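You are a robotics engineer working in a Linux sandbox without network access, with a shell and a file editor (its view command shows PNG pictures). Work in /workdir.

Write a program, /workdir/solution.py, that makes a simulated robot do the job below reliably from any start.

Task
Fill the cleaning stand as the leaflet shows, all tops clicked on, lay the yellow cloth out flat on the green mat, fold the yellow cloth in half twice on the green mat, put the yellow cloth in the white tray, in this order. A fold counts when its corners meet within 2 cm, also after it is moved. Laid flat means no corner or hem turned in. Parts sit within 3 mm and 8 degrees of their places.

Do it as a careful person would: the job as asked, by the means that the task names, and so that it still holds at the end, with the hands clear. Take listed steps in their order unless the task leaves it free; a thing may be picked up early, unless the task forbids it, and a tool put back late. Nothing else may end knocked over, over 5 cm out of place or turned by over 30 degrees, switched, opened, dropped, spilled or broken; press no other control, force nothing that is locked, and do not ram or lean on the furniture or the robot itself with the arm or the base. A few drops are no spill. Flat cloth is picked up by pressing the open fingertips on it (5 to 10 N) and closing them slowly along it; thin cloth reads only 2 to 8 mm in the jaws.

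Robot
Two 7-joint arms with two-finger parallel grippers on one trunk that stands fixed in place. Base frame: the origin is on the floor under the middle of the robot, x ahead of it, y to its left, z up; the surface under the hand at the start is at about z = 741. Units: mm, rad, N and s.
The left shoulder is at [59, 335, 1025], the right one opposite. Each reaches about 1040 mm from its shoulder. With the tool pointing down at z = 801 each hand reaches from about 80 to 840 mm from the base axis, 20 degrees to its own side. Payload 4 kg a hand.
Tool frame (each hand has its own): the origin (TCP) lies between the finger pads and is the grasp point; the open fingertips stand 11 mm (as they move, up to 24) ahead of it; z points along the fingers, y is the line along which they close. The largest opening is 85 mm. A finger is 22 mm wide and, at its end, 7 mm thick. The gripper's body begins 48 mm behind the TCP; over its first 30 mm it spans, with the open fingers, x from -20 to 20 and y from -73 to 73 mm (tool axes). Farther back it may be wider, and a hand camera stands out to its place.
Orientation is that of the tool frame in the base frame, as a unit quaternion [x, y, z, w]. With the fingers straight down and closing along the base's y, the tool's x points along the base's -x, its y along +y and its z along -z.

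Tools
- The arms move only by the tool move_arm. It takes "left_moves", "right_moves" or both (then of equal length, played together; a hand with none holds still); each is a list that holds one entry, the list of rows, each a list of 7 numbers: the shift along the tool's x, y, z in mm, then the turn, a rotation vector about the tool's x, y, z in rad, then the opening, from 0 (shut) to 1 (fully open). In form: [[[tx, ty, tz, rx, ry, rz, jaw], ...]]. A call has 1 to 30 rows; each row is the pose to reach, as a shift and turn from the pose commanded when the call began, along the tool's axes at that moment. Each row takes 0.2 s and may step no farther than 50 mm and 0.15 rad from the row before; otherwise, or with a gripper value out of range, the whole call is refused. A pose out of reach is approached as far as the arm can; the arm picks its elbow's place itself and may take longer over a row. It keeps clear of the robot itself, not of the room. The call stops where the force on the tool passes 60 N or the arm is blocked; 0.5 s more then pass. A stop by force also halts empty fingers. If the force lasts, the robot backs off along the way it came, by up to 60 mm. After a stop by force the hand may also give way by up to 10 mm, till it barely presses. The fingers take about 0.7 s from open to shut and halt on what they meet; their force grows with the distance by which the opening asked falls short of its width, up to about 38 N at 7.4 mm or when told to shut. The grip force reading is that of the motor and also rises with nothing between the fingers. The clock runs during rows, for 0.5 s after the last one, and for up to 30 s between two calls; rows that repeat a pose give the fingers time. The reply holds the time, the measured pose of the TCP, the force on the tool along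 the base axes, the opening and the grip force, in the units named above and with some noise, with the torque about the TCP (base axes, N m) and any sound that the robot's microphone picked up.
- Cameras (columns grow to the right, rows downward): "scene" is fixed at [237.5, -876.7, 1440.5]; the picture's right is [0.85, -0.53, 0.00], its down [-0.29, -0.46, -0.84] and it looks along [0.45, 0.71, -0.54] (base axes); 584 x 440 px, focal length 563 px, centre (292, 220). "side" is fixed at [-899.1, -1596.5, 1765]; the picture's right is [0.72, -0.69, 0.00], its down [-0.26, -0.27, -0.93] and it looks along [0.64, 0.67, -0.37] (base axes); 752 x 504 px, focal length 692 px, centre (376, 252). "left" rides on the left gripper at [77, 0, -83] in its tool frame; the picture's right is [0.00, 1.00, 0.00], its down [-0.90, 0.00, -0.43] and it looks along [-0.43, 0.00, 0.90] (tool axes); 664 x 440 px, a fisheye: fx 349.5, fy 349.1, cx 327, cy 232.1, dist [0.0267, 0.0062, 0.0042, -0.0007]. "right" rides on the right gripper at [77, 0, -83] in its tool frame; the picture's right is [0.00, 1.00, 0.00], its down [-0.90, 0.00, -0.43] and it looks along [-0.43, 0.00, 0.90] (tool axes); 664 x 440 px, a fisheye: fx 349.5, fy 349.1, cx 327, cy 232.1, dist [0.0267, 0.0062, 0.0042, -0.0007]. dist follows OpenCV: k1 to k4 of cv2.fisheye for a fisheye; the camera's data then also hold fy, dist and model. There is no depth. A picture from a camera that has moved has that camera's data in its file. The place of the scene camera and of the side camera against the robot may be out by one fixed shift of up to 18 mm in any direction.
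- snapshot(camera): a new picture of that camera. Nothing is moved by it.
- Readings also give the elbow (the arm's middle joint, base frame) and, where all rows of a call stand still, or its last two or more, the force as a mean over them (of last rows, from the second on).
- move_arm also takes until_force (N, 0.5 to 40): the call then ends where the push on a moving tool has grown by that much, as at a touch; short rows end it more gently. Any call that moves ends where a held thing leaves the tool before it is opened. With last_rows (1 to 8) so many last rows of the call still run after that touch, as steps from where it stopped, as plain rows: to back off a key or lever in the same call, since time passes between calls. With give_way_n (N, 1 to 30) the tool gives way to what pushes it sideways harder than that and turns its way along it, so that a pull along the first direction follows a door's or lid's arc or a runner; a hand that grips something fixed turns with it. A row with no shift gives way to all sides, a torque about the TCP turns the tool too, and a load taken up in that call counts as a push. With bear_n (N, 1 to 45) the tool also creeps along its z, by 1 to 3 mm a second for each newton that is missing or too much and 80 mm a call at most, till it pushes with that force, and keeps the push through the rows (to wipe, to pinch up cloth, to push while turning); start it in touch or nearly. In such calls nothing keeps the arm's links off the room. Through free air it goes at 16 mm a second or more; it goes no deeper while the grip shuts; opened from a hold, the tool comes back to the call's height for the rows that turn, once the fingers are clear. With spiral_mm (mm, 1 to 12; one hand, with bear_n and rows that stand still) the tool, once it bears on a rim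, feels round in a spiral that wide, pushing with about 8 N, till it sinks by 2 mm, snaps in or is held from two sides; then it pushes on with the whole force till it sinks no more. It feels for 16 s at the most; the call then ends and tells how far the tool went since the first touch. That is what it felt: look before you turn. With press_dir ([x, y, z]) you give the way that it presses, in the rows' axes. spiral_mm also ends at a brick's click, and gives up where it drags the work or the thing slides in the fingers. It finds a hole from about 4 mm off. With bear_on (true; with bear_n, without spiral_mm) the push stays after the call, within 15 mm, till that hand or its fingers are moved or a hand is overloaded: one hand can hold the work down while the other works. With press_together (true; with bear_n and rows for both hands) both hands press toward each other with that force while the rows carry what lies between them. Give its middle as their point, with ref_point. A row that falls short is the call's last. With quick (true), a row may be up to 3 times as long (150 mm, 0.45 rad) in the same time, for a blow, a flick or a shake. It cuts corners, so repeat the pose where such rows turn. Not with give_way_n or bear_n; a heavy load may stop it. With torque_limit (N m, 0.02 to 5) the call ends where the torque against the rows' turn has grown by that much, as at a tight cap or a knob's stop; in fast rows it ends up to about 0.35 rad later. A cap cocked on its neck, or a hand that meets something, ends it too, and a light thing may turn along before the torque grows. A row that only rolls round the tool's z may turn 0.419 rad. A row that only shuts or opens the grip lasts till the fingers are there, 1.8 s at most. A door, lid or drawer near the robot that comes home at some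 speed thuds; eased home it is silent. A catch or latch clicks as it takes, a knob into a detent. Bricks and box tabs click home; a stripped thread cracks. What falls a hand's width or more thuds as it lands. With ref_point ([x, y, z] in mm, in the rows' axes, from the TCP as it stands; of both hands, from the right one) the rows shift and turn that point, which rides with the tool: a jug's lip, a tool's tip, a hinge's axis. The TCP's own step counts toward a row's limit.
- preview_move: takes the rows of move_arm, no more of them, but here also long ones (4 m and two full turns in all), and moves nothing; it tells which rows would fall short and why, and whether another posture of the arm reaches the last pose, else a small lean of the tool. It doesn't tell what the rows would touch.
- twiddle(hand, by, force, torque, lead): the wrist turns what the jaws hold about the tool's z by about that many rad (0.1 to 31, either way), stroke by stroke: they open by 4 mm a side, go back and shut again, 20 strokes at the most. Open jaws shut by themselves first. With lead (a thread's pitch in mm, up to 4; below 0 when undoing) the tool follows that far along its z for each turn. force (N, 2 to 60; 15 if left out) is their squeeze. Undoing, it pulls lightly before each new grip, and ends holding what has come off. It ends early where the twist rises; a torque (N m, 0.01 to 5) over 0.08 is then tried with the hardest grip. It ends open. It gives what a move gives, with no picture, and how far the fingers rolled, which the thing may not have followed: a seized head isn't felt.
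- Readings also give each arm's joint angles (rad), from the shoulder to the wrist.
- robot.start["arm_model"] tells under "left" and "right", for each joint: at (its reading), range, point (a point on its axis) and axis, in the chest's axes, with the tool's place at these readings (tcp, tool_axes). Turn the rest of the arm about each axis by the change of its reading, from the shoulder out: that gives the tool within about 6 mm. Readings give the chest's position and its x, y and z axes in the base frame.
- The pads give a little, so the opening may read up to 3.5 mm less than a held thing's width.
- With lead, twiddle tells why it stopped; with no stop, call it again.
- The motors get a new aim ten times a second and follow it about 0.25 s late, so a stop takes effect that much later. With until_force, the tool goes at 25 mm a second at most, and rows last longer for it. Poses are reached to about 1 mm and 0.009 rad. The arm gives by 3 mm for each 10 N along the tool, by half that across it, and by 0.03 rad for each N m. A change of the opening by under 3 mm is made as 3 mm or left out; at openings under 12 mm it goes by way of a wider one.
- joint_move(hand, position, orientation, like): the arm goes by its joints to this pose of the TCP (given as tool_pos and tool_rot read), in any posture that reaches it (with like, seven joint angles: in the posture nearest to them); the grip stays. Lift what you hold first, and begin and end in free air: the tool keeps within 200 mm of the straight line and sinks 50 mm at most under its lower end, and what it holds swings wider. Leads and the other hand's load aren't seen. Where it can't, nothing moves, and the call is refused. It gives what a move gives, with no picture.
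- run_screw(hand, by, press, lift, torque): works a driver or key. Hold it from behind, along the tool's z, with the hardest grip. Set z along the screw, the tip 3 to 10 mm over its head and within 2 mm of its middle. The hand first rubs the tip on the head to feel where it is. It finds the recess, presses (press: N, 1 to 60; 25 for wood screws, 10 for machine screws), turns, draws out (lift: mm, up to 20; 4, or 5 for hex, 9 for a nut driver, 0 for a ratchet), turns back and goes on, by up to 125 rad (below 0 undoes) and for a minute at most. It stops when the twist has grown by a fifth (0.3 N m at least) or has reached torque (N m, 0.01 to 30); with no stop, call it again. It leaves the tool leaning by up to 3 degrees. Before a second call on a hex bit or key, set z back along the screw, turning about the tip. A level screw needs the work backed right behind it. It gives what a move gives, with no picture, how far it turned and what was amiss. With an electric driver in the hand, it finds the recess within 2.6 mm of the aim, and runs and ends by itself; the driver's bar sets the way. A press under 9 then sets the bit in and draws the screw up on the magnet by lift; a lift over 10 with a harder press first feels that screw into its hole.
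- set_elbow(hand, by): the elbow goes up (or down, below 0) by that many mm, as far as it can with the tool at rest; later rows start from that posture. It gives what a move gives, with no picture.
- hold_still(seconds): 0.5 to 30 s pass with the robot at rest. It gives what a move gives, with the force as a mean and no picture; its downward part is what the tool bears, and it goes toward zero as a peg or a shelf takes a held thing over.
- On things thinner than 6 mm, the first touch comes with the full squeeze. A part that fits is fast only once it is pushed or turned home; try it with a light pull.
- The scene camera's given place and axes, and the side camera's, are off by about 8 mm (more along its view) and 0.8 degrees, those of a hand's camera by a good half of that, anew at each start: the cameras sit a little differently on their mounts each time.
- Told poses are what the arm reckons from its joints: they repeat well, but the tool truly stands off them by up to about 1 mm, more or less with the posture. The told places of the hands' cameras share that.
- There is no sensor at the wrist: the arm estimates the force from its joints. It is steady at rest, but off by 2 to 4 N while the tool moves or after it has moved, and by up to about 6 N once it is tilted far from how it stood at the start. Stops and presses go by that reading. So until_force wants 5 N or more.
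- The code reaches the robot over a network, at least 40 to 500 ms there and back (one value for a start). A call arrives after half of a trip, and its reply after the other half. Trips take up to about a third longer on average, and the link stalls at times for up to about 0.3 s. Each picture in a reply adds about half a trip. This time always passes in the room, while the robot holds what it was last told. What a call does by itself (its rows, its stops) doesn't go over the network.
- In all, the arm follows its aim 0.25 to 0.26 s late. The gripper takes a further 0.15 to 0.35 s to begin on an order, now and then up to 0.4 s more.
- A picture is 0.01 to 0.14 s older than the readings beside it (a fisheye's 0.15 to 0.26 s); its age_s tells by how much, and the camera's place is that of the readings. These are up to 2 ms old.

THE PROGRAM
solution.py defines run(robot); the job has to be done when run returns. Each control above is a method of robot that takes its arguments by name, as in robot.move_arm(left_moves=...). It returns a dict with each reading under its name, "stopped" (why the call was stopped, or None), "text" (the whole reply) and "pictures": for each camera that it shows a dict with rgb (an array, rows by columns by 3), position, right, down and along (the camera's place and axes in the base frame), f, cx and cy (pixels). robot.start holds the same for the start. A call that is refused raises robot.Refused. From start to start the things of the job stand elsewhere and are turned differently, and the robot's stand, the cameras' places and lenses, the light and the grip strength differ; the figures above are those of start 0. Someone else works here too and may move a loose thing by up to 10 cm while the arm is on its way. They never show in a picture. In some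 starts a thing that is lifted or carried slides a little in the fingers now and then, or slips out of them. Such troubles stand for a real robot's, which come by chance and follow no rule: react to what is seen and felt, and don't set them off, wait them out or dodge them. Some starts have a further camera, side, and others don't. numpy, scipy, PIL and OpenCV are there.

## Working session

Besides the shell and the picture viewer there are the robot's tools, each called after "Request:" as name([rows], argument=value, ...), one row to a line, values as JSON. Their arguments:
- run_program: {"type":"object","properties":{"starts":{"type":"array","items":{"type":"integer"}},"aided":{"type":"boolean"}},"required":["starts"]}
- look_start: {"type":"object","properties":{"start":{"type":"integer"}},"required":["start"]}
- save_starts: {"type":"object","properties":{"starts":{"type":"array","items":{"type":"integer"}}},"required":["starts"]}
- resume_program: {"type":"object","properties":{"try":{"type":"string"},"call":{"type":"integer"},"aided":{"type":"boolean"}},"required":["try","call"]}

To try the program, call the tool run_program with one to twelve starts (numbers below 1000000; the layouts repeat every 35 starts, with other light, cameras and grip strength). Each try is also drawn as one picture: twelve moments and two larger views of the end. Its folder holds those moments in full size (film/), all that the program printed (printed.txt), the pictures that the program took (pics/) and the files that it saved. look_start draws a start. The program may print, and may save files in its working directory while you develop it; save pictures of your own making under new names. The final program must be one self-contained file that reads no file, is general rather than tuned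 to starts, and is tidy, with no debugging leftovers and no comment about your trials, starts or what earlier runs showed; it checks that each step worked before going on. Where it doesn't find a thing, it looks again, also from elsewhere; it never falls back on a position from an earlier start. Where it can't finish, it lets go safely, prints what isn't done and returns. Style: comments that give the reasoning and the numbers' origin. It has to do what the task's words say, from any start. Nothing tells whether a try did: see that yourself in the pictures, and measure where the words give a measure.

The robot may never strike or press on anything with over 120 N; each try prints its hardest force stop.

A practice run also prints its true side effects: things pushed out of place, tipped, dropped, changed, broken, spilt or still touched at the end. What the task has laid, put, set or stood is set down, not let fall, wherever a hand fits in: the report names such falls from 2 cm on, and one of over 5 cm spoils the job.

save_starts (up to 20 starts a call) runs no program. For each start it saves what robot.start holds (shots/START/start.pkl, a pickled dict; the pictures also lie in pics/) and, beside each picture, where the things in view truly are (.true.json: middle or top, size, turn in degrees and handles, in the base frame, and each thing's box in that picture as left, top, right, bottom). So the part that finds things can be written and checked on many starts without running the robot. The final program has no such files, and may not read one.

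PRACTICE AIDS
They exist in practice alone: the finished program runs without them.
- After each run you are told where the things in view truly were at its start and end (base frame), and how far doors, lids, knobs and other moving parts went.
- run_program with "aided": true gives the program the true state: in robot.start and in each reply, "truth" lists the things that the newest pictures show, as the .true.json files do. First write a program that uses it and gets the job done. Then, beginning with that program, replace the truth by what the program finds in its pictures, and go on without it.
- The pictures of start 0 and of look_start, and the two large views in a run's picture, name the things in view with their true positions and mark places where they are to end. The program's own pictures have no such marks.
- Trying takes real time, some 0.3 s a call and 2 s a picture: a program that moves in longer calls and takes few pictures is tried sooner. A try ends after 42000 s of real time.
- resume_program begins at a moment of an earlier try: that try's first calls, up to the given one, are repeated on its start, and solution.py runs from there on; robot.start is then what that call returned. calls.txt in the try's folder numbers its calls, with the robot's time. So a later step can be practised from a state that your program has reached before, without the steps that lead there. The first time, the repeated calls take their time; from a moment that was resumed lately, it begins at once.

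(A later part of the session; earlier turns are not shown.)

```bash
cd /workdir && cat dev/src/80_*.py
```

```text
# ---------------------------------------------------------------- spreading and folding

MARGIN = 14.0  # from the middle of a finger to the cloth's edge beside it: half its width and 3 mm
OVERHANG = 26.5  # enough of the strip beyond the bench's edge to be gripped; more would droop too far
CLOTH_STEPS = 40  # five will do when all goes well
STRIP_Y = -40.0  # where the strip is laid: the left hand stays well off the stand


class Folder:
    """Spreads, folds and puts away the cloth. Places are in the mat's axes."""

    def __init__(self, rig, bench):
        self.rig, self.mat, self.hands = rig, bench.mat, ClothHands(rig, bench)
        self.place = np.array([-80.0, -370.0, 0.0])  # where to look first
        self.folds = 0  # how often the cloth was folded since it lay flat
        self.shakes = self.lays = 0  # how often it was shaken out, and laid again since
        self.ironings = 0  # a ripple in a corner that outlasts them has to be put up with
        self.open_corner = None  # where the second fold was to bring all corners together
        self.towed_way = None  # once it is on its way to the tray: from its middle to where both folds meet

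    def look(self):
        park(self.rig, "left")
        patch = self.hands.see(self.place)
        self.place = patch.middle
        return patch

    def find_tray(self):
        """Look from two sides, and from more if that doesn't show it."""
        views = []
        for x, y, yaw in ((200, -320, -0.5), (200, -320, 0.3), (100, -430, -0.9), (260, -200, 0.0)):
            views.append(self.rig.look_at("right", self.mat.to_base([x, y, 0]), 380, pitched(self.mat.yaw + yaw, 0.75), 0.36))
            if len(views) > 1 and (tray := search_tray(views, self.mat)):
                return tray
        raise Trouble("the white tray is not in view")

    def lay_abreast(self, end, way, hang, drag, half=0.0, yaw=0.0):
        """Lift the cloth with both hands until it hangs free, turn to face `yaw`, stretch it to twice
        `half` if it is held closer, and lay it out toward `way`; the hands' middle ends at `end`."""
        hands = self.hands
        middle, apart, facing = hands.grips()
        hands.carry({hand: [(at_height(hands.tips(hand), max(90, middle[2])), hands.yaw(hand), 0)] for hand in HANDS})
        top, *path = laying_path(np.array(end, float), way, hang, drag)
        places = np.linspace(at_height(middle, max(middle[2], top[2])), top, 7)
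        hands.carry_abreast(list(zip(places, np.linspace(facing, yaw, 7))), apart)
        hands.widen(half)
        half = hands.grips()[1] if half > apart else apart
        print('abreast', half, *[self.rig.force(h) for h in HANDS]); CLOTH_(self.mat, 'hang') #DEV
        hands.carry_abreast([(place, yaw) for place in path], half, stride=25)
        self.place = at_height(end - way * hang / 3, 0)

    def take_hold(self, patch):
        """Get the cloth into the right hand by as few layers as can be: layers that are crushed
        together stay puckered. Best is a smooth place, else a heap's rim."""
        hands, (smooth, radius) = self.hands, patch.smooth_place()
        heaped = radius < 52
        tips = [patch.outline[np.argmax(patch.outline @ heading(2.0 - 1.3 * k))] for k in range(5 * heaped)]
        spots = [(tip + 30 * patch.inward(tip), bearing(patch.inward(tip))) for tip in tips]
        poses = []
        for spot, way in spots + [(smooth, 0.8 * self.shakes), (patch.middle, 0.0)]:
            with contextlib.suppress(Trouble):
                yaws = sorted(wrap(way + np.array([0, np.pi])), key=lambda yaw: abs(yaw + 0.3))
                poses.append(hands.pinch_pose("right", spot, yaws))
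        if not poses:
            raise Trouble("there is no place to take hold of the cloth")
        pos, rot = poses[self.shakes % len(poses)]
        self.shakes += 1
        hands.approach(patch, {"right": (pos, rot)}, 0)
        self.rig.go("right", pos + 12 * UP, rot, stride=12)
        if not (heaped and hands.shut_on("right")):  # a pleat that stands up needs no pressing
            hands.gather({"right": (pos, rot)})
        hands.carry({"right": [(at_height(place, z), hands.yaw("right"), 0)
                               for place, z in ((hands.tips("right"), 70), (patch.middle, 300))]})

    def shake_out(self, patch):
        """Passed from hand to hand by whatever hangs lowest, the cloth untangles and comes to hang by two
        opposite corners. Whatever fails after that, one hand keeps its corner, and the passing goes on."""
        hands = self.hands
        self.folds, self.towed_way, self.lays = 0, None, 0
        self.take_hold(patch)
        for attempt in range(5):
            if self.rig.state['time_s'] > TIME_LIMIT: raise Trouble('dev time limit') #DEV
            if firm := "left" in hands.holding:  # only a corner that was taken in the air is sure to stand a pull
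                hands.hand_over("right")
            hands.hand_over("left")
            if hands.grips()[1] > 135 and self.rig.opening("left") < 2.6:  # it hung long, and this is one layer
                try:
                    hands.widen(190 * firm)
                    self.change_to_next_corner(attempt)
                    return self.lay_flat(CLOTH / 2 - 22, 25)
                except Trouble as trouble:
                    print('TROUBLE', trouble) #DEV
                    if not hands.keep_one_hold():
                        raise
        raise Trouble("the cloth stays tangled")

    def change_to_next_corner(self, attempt):
        """Laid out by two opposite corners, the cloth is a triangle of two layers. The right hand
        changes over to its apex, which is a neighbour of the left hand's corner."""
        hands, held = self.hands, np.array([10.0, 165.0, 0.0])
        # It starts low and in front of the bench: drawn up over the edge, the apex can't be tucked under.
        self.lay_abreast(held - hands.grips()[1] * LEFT + (TRAY_RIM + 5) * UP, AHEAD, 140, 190)
        hands.release(["right"])
        patch = hands.see(held - [75, 225, 0], whole=False)
        corner = patch.next_corner(held)
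        along = corner.edges[1]
        print('next', corner.tip, corner.flaw, norm(corner.tip - held), along @ unit(held - corner.tip)) #DEV
        if corner.flaw > 2 + attempt / 2:  # if no better one comes, a blunt one has to do
            raise Trouble("no second corner lies open")
        grip = corner.tip + MARGIN * along + (6 + PINCH / 2) * across(-along)
        hands.pinch(patch, {"right": hands.pinch_pose("right", grip, bearing(-along) + np.array([0, 0.3, 0.6, 0.9]))}, 0)

    def poses_abreast(self, left, right, shift, turns=None):
        """For a pinch with both hands at the ends of a line, moved by `shift`. Each hand's camera stands
        that turn off the way which the pair faces: if not given, outward, but never toward the wrists' stops."""
        along = unit(left - right)
        facing = bearing(-across(along))
        turns = turns or ((np.pi / 2, -np.pi / 2) if abs(facing) < 0.6 else [-np.copysign(np.pi / 2, facing)] * 2)
        grips = (left - MARGIN * along + shift, right + MARGIN * along + shift)
        poses = {hand: self.hands.pinch_pose(hand, grip, [facing + own]) for hand, grip, own in zip(HANDS, grips, turns)}
        if abs(facing) > 1.9 or not self.rig.arms_fit(poses):
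            raise Trouble("the arms would be in each other's way")
        return poses

    def lay_flat(self, half=0.0, y=0.0):
        """Lay the cloth, held by two corners, toward the robot and on over the bench's edge, where the
        pinched hem falls out by its weight. Then draw it back onto the mat, pressing on its far corners.
        One hand or the other has it all the time, so it can't slide off the bench."""
        hands = self.hands
        self.lay_abreast([BENCH_FRONT - 30, y, 20], -AHEAD, 255, 110, half)
        hands.release(["left"])
        patch = hands.see([-140, y + 70, 0], whole=False, hand="left")
        if patch.area < 0.4 * CLOTH ** 2:
            raise Trouble("the cloth lies doubled")
        inner = patch.inner(21)
        right = inner[np.argmax(inner @ (AHEAD - LEFT))]
        crowding = np.maximum(180 - np.linalg.norm(inner - right, axis=1), 0)  # the hands need that much room
        starts = {"left": inner[np.argmax(inner @ (AHEAD + LEFT) - 20 * crowding)], "right": right}
        spin, goals = 0.0, {hand: (CLOTH / 2 - 22) * (AHEAD + side * LEFT) - 30 * AHEAD for hand, side in SIDES.items()}
        if norm(starts["left"] - right) < 0.72 * CLOTH:
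            # The left side is turned in. The right one is swung round to where both hands can take it.
            spin = np.clip(-0.42 - bearing(right - hands.tips("right")), -0.8, 0)
            goals = {hand: [73, -138, 0] + turn(spin * UP) @ (start - right) for hand, start in starts.items()}
        print('tug', starts, goals, spin) #DEV
        poses = {hand: hands.pose(start, turn(-spin * UP) @ hands.pinch_pose(hand, goals[hand], [0, -0.8], 15)[1])
                 for hand, start in starts.items()}
        for hand, pose in poses.items():
            if hand in hands.holding:
                hands.release([hand])
            hands.approach(patch, {hand: pose}, 0, 0)
            hands.touch(hand, *pose)
        hands.slide({hand: goals[hand] - starts[hand] for hand in HANDS},
                    [(share, 0, 0) for share in (0, 0, *np.linspace(0, 1, 20), 1, 1)], spin, bear_n=6)
        self.place = -30 * AHEAD

    def spread(self, patch):
        """One step toward a flat cloth: it is laid again from one of its edges, ironed, or else shaken out."""
        self.folds, self.towed_way, self.lays = 0, None, self.lays + 1
        plans = []
        for left, right in patch.true_edges():
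            side = (right - left) / CLOTH
            # Best is an edge of full length; the right one turns the cloth, so other corners hang free next.
            merit = across(side)[1] + 15 * min(norm(side), 0.97)
            with contextlib.suppress(Trouble):
                plans.append((merit, self.poses_abreast(left, right, (8 + PINCH / 2) * unit(across(side)))))
        print('edges', [round(bearing(across(b - a)), 1) for a, b in patch.true_edges()]) #DEV
        # The near corners have just hung free, and two more layings open the far ones, unless they are puckered.
        worst = max(patch.four_corners()[:2 if self.lays < 3 else 4], key=lambda corner: corner.flaw)
        if (not plans or self.lays == 3) and patch.area > 0.93 * CLOTH ** 2 and worst.flaw > 1:
            print('IRON') #DEV
            self.ironings += 1
            self.hands.iron(patch, worst)
        elif not plans or self.lays > 5 or patch.area < 0.55 * CLOTH ** 2:
            self.shake_out(patch)
        else:
            _, poses = max(plans, key=lambda plan: plan[0])
            print('facing %.1f' % bearing(across((poses['right'][0] - poses['left'][0]) @ self.mat.rot))) #DEV
            self.hands.pinch(patch, poses)
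            self.lay_flat()

    def fold_once(self, patch):
        """Lifted by its middle line, the cloth hangs in two equal halves. It is laid on the mat so, with
        an end of that strip toward the robot, and then drawn on till this end is over the bench's edge."""
        hands = self.hands
        near_left, near_right, far_right, far_left = (corner.point for corner in patch.four_corners())
        hands.pinch(patch, self.poses_abreast((near_left + far_left) / 2, (near_right + far_right) / 2, 0, [-np.pi / 2] * 2))
        end = np.array([BENCH_FRONT - OVERHANG + CLOTH / 2, STRIP_Y - CLOTH / 4 + PINCH / 2, 8])
        self.lay_abreast(end + [85, 85, 0], -LEFT, (CLOTH - PINCH) / 2, 70, yaw=np.pi / 2)
        self.rig.fingers(HANDS, [0] * 5)  # time to settle
        # The lower half lags as it is drawn along; the last stretch, straight across, brings it back in line.
        hands.carry_abreast([(end + 35 * LEFT, np.pi / 2), (end, np.pi / 2)], hands.grips()[1], stride=25)
        self.place = at_height(end + CLOTH / 6 * LEFT, 0)
        # The fold stands between the fingers; as they open, the rear ones tip it over.
        hands.slide(dict.fromkeys(HANDS, -LEFT),
                    [(2, 0, 20), (6, 0, 40), (14, 0, 60), (24, 0, 60), (34, 2, 60), (44, 10, 60), (48, 30, 60)])

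    def fold_again(self, patch):
        """From both sides the hands take the strip's overhanging end by its faces, which is the one sure way
        to get both layers, and turn it over onto the far end by rolling their wrists."""
        rig, mat, way = self.rig, self.mat, -patch.box()[1]
        corners = dict(zip(("right", "left"), (corner.point for corner in patch.four_corners()[2:])))

        def pose(hand, inside, z, opening, angle=0.0, forward=0.0, dip=0.47):
            """With the lower fingertip that far inside the strip's side, after that much of the half turn."""
            side, share = SIDES[hand], (1 - np.cos(angle)) / 2
            # The fingers' links pass the bench with 3 mm to spare. The new fold's bulge takes up
            # 2 mm, and when the end is let go its stiffer right side draws it over by 6.
            run = (corners[hand][0] - BENCH_FRONT + 23) / way[0]
            tip = (corners[hand] + (share * (2 * run - CLOTH - 2) - run + forward) * way
                   + (6 * share - side * inside) * across(way) + z * UP)
            dip += 0.25 * (angle / np.pi - np.sin(angle))  # as little as keeps the hand off the bench
            rot = (turn((mat.yaw + share * bearing(way)) * UP) @ turn(side * dip * AHEAD) @ turn(angle * LEFT)
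                   @ np.column_stack([AHEAD, side * UP, -side * LEFT]))
            return mat.to_base(tip) + rot @ [0, np.copysign(opening / 2, rot[2, 1]), -tip_ahead(opening)], rot

        def move(stages):
            rows = {hand: [(*rig.row_to(hand, *pose(hand, *stage)), stage[2]) for stage in stages + stages[-1:] * 2]
                    for hand in HANDS}
            if (stopped := rig.send(rows)) and self.hands.holding:
                raise Trouble(stopped)

        for hand in ("right", "left"):
            rig.jaws[hand] = 60
            rig.swing_to(hand, *pose(hand, -70, 80, 60, forward=55))
        # The wrists go down first: level with the shoulders, they would be too near to them.
        rig.travel({hand: [pose(hand, -60, 50, 60, forward=run, dip=0.1) for run in (40, 0)] for hand in HANDS},
                   stride=25, within=1.5)
        rig.travel({hand: [pose(hand, -35, -40, 60), pose(hand, 22, -40, 60)] for hand in HANDS}, stride=10, until_force=14)
        [rig.look(h) for h in HANDS] #DEV
        # The lower fingers lift the end off the bench; pressed down past its edge, it would buckle.
        move([(22, 5 - 45 * opening / 60, opening) for opening in np.linspace(54, TWO_LAYERS, 10)])
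        print('faces', [(rig.opening(h), rig.state[h + '_gripper_force']) for h in HANDS]); CLOTH_(mat, 'shut') #DEV
        self.hands.holding = set(HANDS)
        self.hands.check_hold()
        arc = [(27, 5 + 11 * angle / np.pi + 100 * np.sin(angle), TWO_LAYERS, angle) for angle in np.linspace(0, np.pi, 27)[1:]]
        move(arc)
        print('flipped', [(rig.opening(h), rig.force(h)) for h in HANDS]); CLOTH_(mat, 'flipped') #DEV
        self.hands.holding = set()
        move([(27, 16, opening, np.pi) for opening in (12, 20, 28, 36, 36, 36)])
        [rig.look(h) for h in HANDS]; CLOTH_(mat, 'opened', False) #DEV
        move([(inside, 16, 36, np.pi) for inside in np.linspace(27, -45, 12)])
        self.hands.lift(HANDS)
        self.place = (corners["left"] + corners["right"]) / 2 - CLOTH / 4 * way
        self.open_corner = corners["left"]

    def put_away(self, patch):
        """Hung up, the folded cloth would fall open. So it is towed, lying, by the corner where all its
        layers are joined. It follows like a trailer of 100 mm, which runs 0.12 rad askew."""
        hands, (centre, yaw) = self.hands, self.hands.tray
        corner = patch.farthest(self.towed_way).point
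        way = unit(corner - patch.middle)
        hands.pinch_corner(patch, corner, -way)
        first = at_height(hands.tips("right"), 0) - 100 * way
        diagonal = min(yaw + np.pi / 4 * np.array([-3, -1, 1]), key=lambda angle: abs(angle - bearing(centre - first)))
        final, height = diagonal + 0.12, TRAY_RIM + 25
        last = centre + 38 * heading(diagonal + 0.15) - 100 * heading(final)
        course = bearing(last - first) if norm(last - first) > 120 else bearing(way)
        stages = ([(first, angle, 20 + 28 * (norm(last - first) < 250)) for angle in np.linspace(bearing(way), course, 5)]
                  + [(axle, course, height) for axle in np.linspace(first, last, 8)[1:]]
                  + [(last, angle, height - 5) for angle in np.linspace(course, final, 4)[1:]] + [(last, final, 22)])
        print('tow', np.degrees([bearing(way), course, diagonal])) #DEV
        try:
            hands.carry({"right": [(axle + 100 * heading(angle) + z * UP, angle + np.pi / 2, 0)
                                   for axle, angle, z in stages]}, stride=15)
        finally:
            self.towed_way = heading(hands.yaw("right") - np.pi / 2)
            self.place = at_height(hands.tips("right"), 0) - 60 * self.towed_way
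        print('towed'); self.rig.look('right'); CLOTH_(self.mat, 'towed', False) #DEV
        hands.release(["right"], 30)

    def is_strip(self, patch):
        """Whether the first fold is good and has its end over the bench's edge."""
        overhangs = [BENCH_FRONT + CLOTH - corner.point[0] for corner in patch.four_corners()[2:]]
        print('overhangs', overhangs) #DEV
        return (patch.is_rectangle(CLOTH - 4, CLOTH / 2, less=24) and patch.creases() < 200
                and np.allclose(overhangs, OVERHANG, atol=10))

    def is_folded(self, patch):
        """Whether the second fold is good: square, smooth, and with no corner beyond the others."""
        beyond = patch.four_corners()[3].point - self.open_corner
        print('beyond', beyond) #DEV
        return patch.is_rectangle(CLOTH / 2, CLOTH / 2) and patch.creases() < 200 and beyond.max() < 17

    def step(self, afresh):
        """Look at the cloth and do what comes next; tells whether all is done."""
        if self.hands.tray is None or self.folds == 2:
            park(self.rig, "left")
            self.hands.tray = self.find_tray()
        patch = self.look()
        on_mat = square_radius(patch.outline, np.zeros(3), 0) < self.mat.half + 5
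        if afresh:
            self.shake_out(patch)
        elif self.towed_way is not None and patch.is_rectangle(CLOTH / 2, CLOTH / 2, less=25, more=12, share=0.85):
            print('in tray', square_radius(patch.outline, *self.hands.tray) - TRAY / 2) #DEV
            if square_radius(patch.outline, *self.hands.tray) < TRAY / 2 + 5:
                return True
            self.put_away(patch)
        elif self.folds == 2 and on_mat and self.is_folded(patch):
            self.towed_way = -AHEAD - LEFT
            self.put_away(patch)
        elif self.folds == 1 and self.is_strip(patch):
            self.fold_again(patch)
            self.folds = 2
        elif on_mat and patch.is_flat(1 + self.ironings / 4):
            print('FLAT', patch.creases()) #DEV
            self.fold_once(patch)
            self.folds = 1
        else:
            self.spread(patch)
        return False

    def finish(self):
        setbacks = 0  # in a row; after three, the cloth is taken up afresh
        for _ in range(CLOTH_STEPS):
            try:
                print('=====', self.folds, self.rig.state['time_s']) #DEV
                if self.step(afresh=setbacks > 2):
                    return
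                setbacks = 0
            except Trouble as trouble:
                print('TROUBLE', trouble) #DEV
                setbacks += 1
                self.hands.let_go()
                if setbacks > 7:
                    raise
            if self.rig.state['time_s'] > TIME_LIMIT: raise Trouble('dev time limit') #DEV
        raise Trouble("the cloth takes too many tries")
```

```bash
cd /workdir && cat dev/src/75_*.py
```

```text
# ---------------------------------------------------------------- handling cloth

SIDES = {"left": 1, "right": -1}
AHEAD, LEFT = heading(0), heading(np.pi / 2)
SIDEWAYS = 1.35  # the pitch of a hand that reaches for hanging cloth
LAYER = 0.9  # the cloth's thickness under a fingertip
THINNEST = 0.5  # empty jaws read less
TWO_LAYERS, EIGHT_LAYERS = 3.0, 5.0  # openings that hold them with about 3 and 13 N; crushed, they would pucker
PINCH = 50.0  # the fingers gather this much cloth; less gives no fold that they can hold


def park(rig, hand):
    rig.jaws[hand] = FULL_OPENING
    rig.swing_to(hand, [300, 300, 1030] if hand == "left" else [400, -450, 1030], tool_rot(0))


class ClothHands:
    """Pinches, carries and lays cloth. Places are those of the shut fingertips, and
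    they and all yaws are in the mat's axes."""

    def __init__(self, rig, bench):
        self.rig, self.bench, self.mat = rig, bench, bench.mat
        self.holding = set()
        self.tray = None  # its middle and yaw

    def pose(self, tips, rot):
        """The tool's pose with the fingertips' lowest edge at the height of `tips`."""
        return self.mat.to_base(tips) - tip_ahead(0) * rot[:, 2] + UP * (10 * abs(rot[2, 0]) + 7 * abs(rot[2, 1])), rot

    def tips(self, hand):
        pos, rot = self.rig.pose(hand)
        return (pos - self.pose(np.zeros(3), rot)[0]) @ self.mat.rot

    def yaw(self, hand):
        return yaw_and_lean(self.rig.rot(hand))[0] - self.mat.yaw

    def reaching(self, hand, tips, rot):
        """That pose, with the fingers tipped away from the shoulder as far as the reach demands."""
        arm = self.rig.arms[hand]
        axis = np.cross(heading(arm.outward(self.mat.to_base(tips))), UP)
        for lean in np.arange(0, 1.2, 0.02):
            pose = self.pose(tips, turn(axis * lean) @ rot)
            if arm.spare_reach(*pose) > 10 + min(tips[2] / 10, 20):
                break
        return pose

    def pinch_pose(self, hand, middle, yaws, rim_gap=40):
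        """A pose with both fingertips on the cloth, at the first of these yaws that will do.
        For more reach the hand may only tip about the line along which it closes."""
        if abs(square_radius(middle, *self.tray) - TRAY / 2) < rim_gap:
            raise Trouble("the tray's rim is in the way")
        for tip, yaw in itertools.product((0, -0.1, 0.1, -0.2, 0.2, -0.3, 0.3, -0.45, 0.45), yaws):
            pos, rot = self.pose(middle, pitched(self.mat.yaw + yaw, tip))
            if (self.bench.clearance((pos, rot), PINCH, self.bench.cloud()) > 5
                    and all(self.rig.can_work_at(hand, pos + height * UP, rot) for height in (0, 70))):
                return pos, rot
        raise Trouble("the cloth is out of reach")

    def see(self, place, whole=True, hand="right"):
        """Look down on the cloth; it is looked for all along the bench if it is not at `place`."""
        elsewhere = [(-30, -60, 0), (-60, -370, 0), (-60, 200, 0), (120, -250, 0)]
        for attempt in range(8):
            target = self.mat.to_base(place)
            pitch = np.interp(target[0], [760, 1000], [0.25, 0.8])  # far places can only be seen aslant
            view = self.rig.look_at(hand, target, 435 + 10 * attempt, pitched(self.mat.yaw, pitch), 0.23)
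            try:
                patch = Patch(view, self.mat)
            except Trouble:
                place = elsewhere[attempt % 4]
                continue
            print('patch', patch.whole, '%.2f' % (patch.area / CLOTH ** 2), 'box', np.round(patch.box()[2:]), patch.side_lengths().round(), np.array([c.flaw for c in patch.four_corners()]).round(1)); CLOTH_(self.mat, snap=False) #DEV
            if patch.whole or not whole:
                return patch
            place = patch.middle
        raise Trouble("the yellow cloth is not in view")

    def approach(self, patch, poses, seen_within, opening=PINCH):
        """Bring open hands over their poses, and see that the cloth has not been moved meanwhile."""
        rig, middle = self.rig, np.mean([pos for pos, _ in poses.values()], axis=0)
        for hand, (pos, rot) in sorted(poses.items(), reverse=True):
            rig.jaws[hand] = opening
            rig.swing_to(hand, pos + 160 * UP + 60 * unit(pos - middle), rot, ASIDE[hand] * (len(poses) > 1))
        rig.travel({hand: [(pos + 70 * UP, rot)] for hand, (pos, rot) in poses.items()})
        if seen_within and not all(patch.still_there(rig.look(hand), at_height(self.tips(hand), 0), seen_within)
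                                   for hand in poses):
            raise Trouble("the cloth is no longer where it was")

    def touch(self, hand, pos, rot):
        self.rig.go(hand, pos + 30 * UP, rot)
        self.rig.feel(hand, pos - 24 * UP, rot, stride=5)
        print('felt', hand, self.tips(hand), 'pitch %.2f' % rot[2, 0]) #DEV

    def gather(self, poses):
        """Press the open fingertips on the cloth and close them slowly along it.
        Of layers that lie flat on each other, this takes the top one alone."""
        rig = self.rig
        for hand, pose in poses.items():
            self.touch(hand, *pose)
        if self.holding: rig.fingers(poses, [PINCH, PINCH, *np.linspace(PINCH, 3.5, 15), 3.5, 3.5, 3.5, 3.5], bear_n=7); print('gentle', rig.opening('right'), rig.state['right_gripper_force']); rig.fingers(poses, [0, 0]) #DEV
        else: #DEV
         rig.fingers(poses, [PINCH, PINCH, *np.linspace(PINCH, 0, 15), 0, 0, 0], bear_n=7)
        print('pinched', *[(hand, rig.opening(hand), self.tips(hand)[2].round(1)) for hand in poses]); [rig.look(hand) for hand in poses] #DEV
        self.holding |= set(poses)
        self.check_hold()

    def pinch(self, patch, poses, seen_within=190):
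        self.approach(patch, poses, seen_within)
        self.gather(poses)

    def pinch_corner(self, patch, corner, inward):
        """A pinch that takes all four layers of the folded cloth: one finger pins them down
        inside the corner, and the other, lower by their thickness, sweeps in along the mat."""
        rig, opening, way = self.rig, PINCH + 12, self.mat.rot @ inward
        pos, rot = self.pinch_pose("right", corner + (PINCH - opening / 2) * inward, [bearing(inward) - np.pi / 2], 32)

        def rolled(jaw):
            """The tool's axes at that opening, and the way from the pinning fingertip to the TCP."""
            axes = turn(np.cross(way, UP) * 4 * LAYER / max(jaw + 7, 26)) @ rot  # a fingertip is 7 mm thick
            return axes, -axes @ [0, np.copysign(jaw / 2, way @ axes[:, 1]), tip_ahead(opening)]

        axes, arm = rolled(opening)
        pose = pos + tip_ahead(opening) * (rot - axes)[:, 2], axes
        self.approach(patch, {"right": pose}, 150, opening)
        self.touch("right", *pose)
        pin, jaws = rig.pos("right") - arm, np.pad(np.linspace(opening, EIGHT_LAYERS, 18), (2, 3), "edge")
        rig.send({"right": [(*rig.row_to("right", pin + rolled(jaw)[1], rolled(jaw)[0]), jaw) for jaw in jaws]}, bear_n=9)
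        print('edge pinched', self.rig.opening('right'), self.tips('right'), corner + PINCH * inward); self.rig.look('right'); CLOTH_(self.mat, snap=False) #DEV
        self.holding.add("right")
        self.check_hold()

    def shut_on(self, hand):
        """Close the fingers without pressing on anything; tells whether they caught cloth."""
        jaw = self.rig.jaws[hand]
        self.rig.fingers([hand], [*np.linspace(jaw, 0, 8), 0, 0, 0])
        print('shut', hand, self.tips(hand), self.rig.opening(hand)); self.rig.look(hand) #DEV
        if self.rig.opening(hand) > THINNEST:
            self.holding.add(hand)
        else:
            self.rig.fingers([hand], [jaw])
        return hand in self.holding

    def take_lowest_corner(self, hand, holder):
        """Take what hangs lowest from the other hand: that can only be a corner. The hand
        comes from the side with its camera underneath, which looks level at a pitch of 1.1."""
        rig, side, top, widths = self.rig, SIDES[hand], self.tips(holder), {}
        outward, yaw = side * self.mat.rot @ LEFT, self.mat.yaw + side * np.pi / 2
        rig.jaws[hand] = FULL_OPENING
        rig.swing_to(hand, self.mat.to_base(at_height(top, 265)) + 190 * outward, pitched(yaw, -1.1))
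        # The corner has to hang edge on, or the fingers would only push it away.
        for spin in side * np.array([-1.6, -0.9, -0.2, 0.5]):
            self.carry({holder: [(top, spin, 0)] * 3})
            widths[spin] = np.ptp(hanging_tip([rig.look(hand)], self.mat, top, depth=0)[:, 0])
            if widths[spin] < 42:
                break
        self.carry({holder: [(top, min(widths, key=widths.get), 0)]})
        height, views = hanging_tip([rig.look(hand)], self.mat, top, depth=0)[:, 2].min(), []
        for x, y in ((-110, 150), (90, 150), (0, 130)):
            rig.go(hand, self.mat.to_base(at_height(top, height + 50) + x * AHEAD) + y * outward, within=10)
            views.append(rig.look(hand))
        tip = hanging_tip(views, self.mat, top)
        grip = at_height(tip.mean(axis=0), max(tip[:, 2].min() + 26, 105))  # the camera stays off the bench
        print('lowest', hand, np.round(list(widths.values())), height, grip); CLOTH_(self.mat, 'hanging', False) #DEV
        rot = pitched(yaw, -SIDEWAYS)
        pos = self.mat.to_base(grip) - 5 * rot[:, 2]
        rig.jaws[hand] = 70
        rig.travel({hand: [(pos + 90 * outward, rot), (pos, rot)]}, stride=15)
        if not self.shut_on(hand):
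            rig.go(hand, pos + 140 * outward, within=10)
        return hand in self.holding

    def hand_over(self, hand):
        """The other hand hangs the cloth up, this one takes its lowest corner, and the two come level."""
        holder, side = min(set(HANDS) - {hand}), SIDES[hand]
        if hand in self.holding:
            self.release([hand])
        self.carry({holder: [(at_height(self.mat.to_local([530, -15 - 115 * side, 0]), 480), -side * np.pi / 2, 0)]})
        if not any(self.take_lowest_corner(hand, holder) for _ in range(3)):
            raise Trouble("the fingers miss the hanging corner")
        middle, half, _ = self.grips()
        angles = np.linspace(0.3, np.pi / 2, 5)
        spokes = [(half - 8) * (side * np.sin(angle) * LEFT - np.cos(angle) * UP) for angle in angles]
        least_pitch = 0.7 * (half < 100)  # upright, the hands can't come closer than 170 mm
        print('chord', 2 * half) #DEV
        self.carry({hand: [(middle + spoke, side * np.pi / 2, -max(SIDEWAYS * np.cos(angle), least_pitch))
                           for spoke, angle in zip(spokes, angles)],
                    holder: [(middle - spoke, yaw, 0)
                             for spoke, yaw in zip(spokes, np.linspace(self.yaw(holder), -side * np.pi / 2, 5))]})

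    def check_hold(self):
        if any(self.rig.opening(hand) < THINNEST or self.rig.state[hand + "_gripper_force"] < 0.6 for hand in self.holding):
            raise Trouble("the cloth is not in the fingers")

    def carry(self, paths, stride=30):
        """Move the hands together, each through its list of (tips, yaw, pitch)."""
        self.rig.travel({hand: [self.reaching(hand, tips, pitched(self.mat.yaw + yaw, pitch)) for tips, yaw, pitch in path]
                         for hand, path in paths.items()}, within=8, stride=stride)
        self.check_hold()

    def grips(self):
        """The middle between the hands that hold, half their distance, and the yaw that they face."""
        left, right = (self.tips(hand if hand in self.holding else min(self.holding)) for hand in HANDS)
        return (left + right) / 2, norm(left - right) / 2, bearing(across(right - left))

    def carry_abreast(self, path, half, stride=30):
        """Both hands, 2 * half apart, take their middle through a list of (place, yaw)."""
        paths = {}
        for hand, side in SIDES.items():
            askew = wrap(self.yaw(hand) - self.grips()[2])  # on the way, the pads come in line with the cloth
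            turns = np.linspace(askew, np.copysign(np.pi / 2, askew), len(path))
            paths[hand] = [(place + side * half * across(heading(yaw)), yaw + own, 0) for (place, yaw), own in zip(path, turns)]
        self.carry(paths, stride)

    def widen(self, half):
        """Draw the hands apart till they are 2 * half apart, or the cloth is taut."""
        _, apart, yaw = self.grips()

        def routes(run):
            return {hand: [(self.rig.pos(hand) + side * run * across(heading(self.mat.yaw + yaw)), self.rig.rot(hand))]
                    for hand, side in SIDES.items()}

        if half > apart + 3 and self.rig.play(routes(half - apart), stride=3, until_force=7):
            self.rig.travel(routes(-6), within=8)
        print('widen', half, apart, self.grips()[1]) #DEV
        self.check_hold()

    def release(self, hands, opening=45):
        self.holding -= set(hands)
        self.rig.fingers(hands, [15, opening, opening])
        self.lift(hands)

    def lift(self, hands):
        """Draw the fingers back along themselves, then rise clear of all that stands on the bench."""
        routes = {}
        for hand in hands:
            pos, rot = self.rig.pose(hand)
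            pos = pos - 45 * rot[:, 2]
            routes[hand] = [(self.rig.arms[hand].within_reach(own, rot), rot)
                            for own in (pos, at_height(pos, max(pos[2], self.mat.centre[2] + 195)))]
        if self.rig.play(routes, stride=30):  # the robot also stops where cloth parts from open fingers
            self.rig.travel({hand: own[-1:] for hand, own in routes.items()}, within=60, stride=30)

    def slide(self, ways, moves, spin=0.0, **options):
        """Move hands from where they are, each along its way and turning by `spin`, through (run, rise, opening)."""
        self.holding = set()
        self.rig.send({hand: [(*[run * self.mat.rot @ way + rise * UP, run * spin * UP] @ self.rig.rot(hand), jaw)
                              for run, rise, jaw in moves] for hand, way in ways.items()}, **options)
        print('slid', *[(self.tips(h).round(), self.rig.force(h)) for h in ways], self.rig.state['stopped']) #DEV
        self.lift(ways)

    def iron(self, patch, corner):
        """Take a pucker out of a corner: one hand presses on it, and the other, which
        presses harder on the cloth's middle, draws it out from under those fingers."""
        way = unit(patch.middle - corner.tip)
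        presser, hand = sorted(HANDS, key=lambda hand: SIDES[hand] * way[1])
        poses = {hand: self.pose(corner.tip + 230 * way, self.pinch_pose(hand, corner.tip + 305 * way, [0])[1]),
                 presser: self.pinch_pose(presser, corner.tip + 20 * way, [0], 15)}
        self.approach(patch, poses, 0, 0)
        for own, pose in poses.items():
            self.touch(own, *pose)
        self.rig.fingers([presser], [0] * 8, bear_n=5, bear_on=True)
        self.slide({hand: way}, [(run, 0, 0) for run in (0, 0, *np.linspace(0, 75, 20))], bear_n=20)
        self.lift([presser])

    def keep_one_hold(self):
        """After a mishap: one hand keeps what it has, and the other gets clear. Tells whether one had anything."""
        keepers = [hand for hand in sorted(self.holding) if self.rig.opening(hand) > THINNEST]
        if keepers:
            other = min(set(HANDS) - {keepers[0]})
            self.release([other])
            park(self.rig, other)
        return bool(keepers)

    def let_go(self):
        """After a mishap: set the cloth down if it still hangs from a hand, and get both hands clear."""
        rig = self.rig
        keepers = [hand for hand in HANDS if rig.jaws[hand] == 0 and rig.opening(hand) > THINNEST
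                   and (self.tips(hand)[2] > 130 or self.tips(hand)[0] < BENCH_FRONT + 40)][-1:]
        self.holding = set()
        for hand in sorted(HANDS, key=keepers.count):
            with contextlib.suppress(Trouble):
                if hand in keepers:
                    spot = np.array([-60, 60 * SIDES[hand] - 60, 0])
                    rig.play({hand: [(rig.pos(hand) + max(200 - self.tips(hand)[2], 0) * UP, rig.rot(hand))]})
                    rig.swing_to(hand, *self.pose(at_height(spot, 250), pitched(self.mat.yaw + SIDES[hand], 0)))
                    self.carry({hand: [(at_height(spot, 50), SIDES[hand], 0)]})
            with contextlib.suppress(Trouble):
                self.release([hand])
            if keepers:
                park(rig, hand)
        for hand in sorted(HANDS, key=lambda hand: rig.pos(hand)[0]):
            park(rig, hand)


def laying_path(end, way, hang, drag):
    """Places through which cloth that hangs that far down is laid out behind the hands.
    The start is shallow, so that the hem is dragged out by `drag` mm rather than tucked under."""
    start = at_height(end - way * (hang - end[2] + drag), hang + 15)
    return [start + 40 * UP, start, start + way * (drag + 50) - 60 * UP, end]
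```

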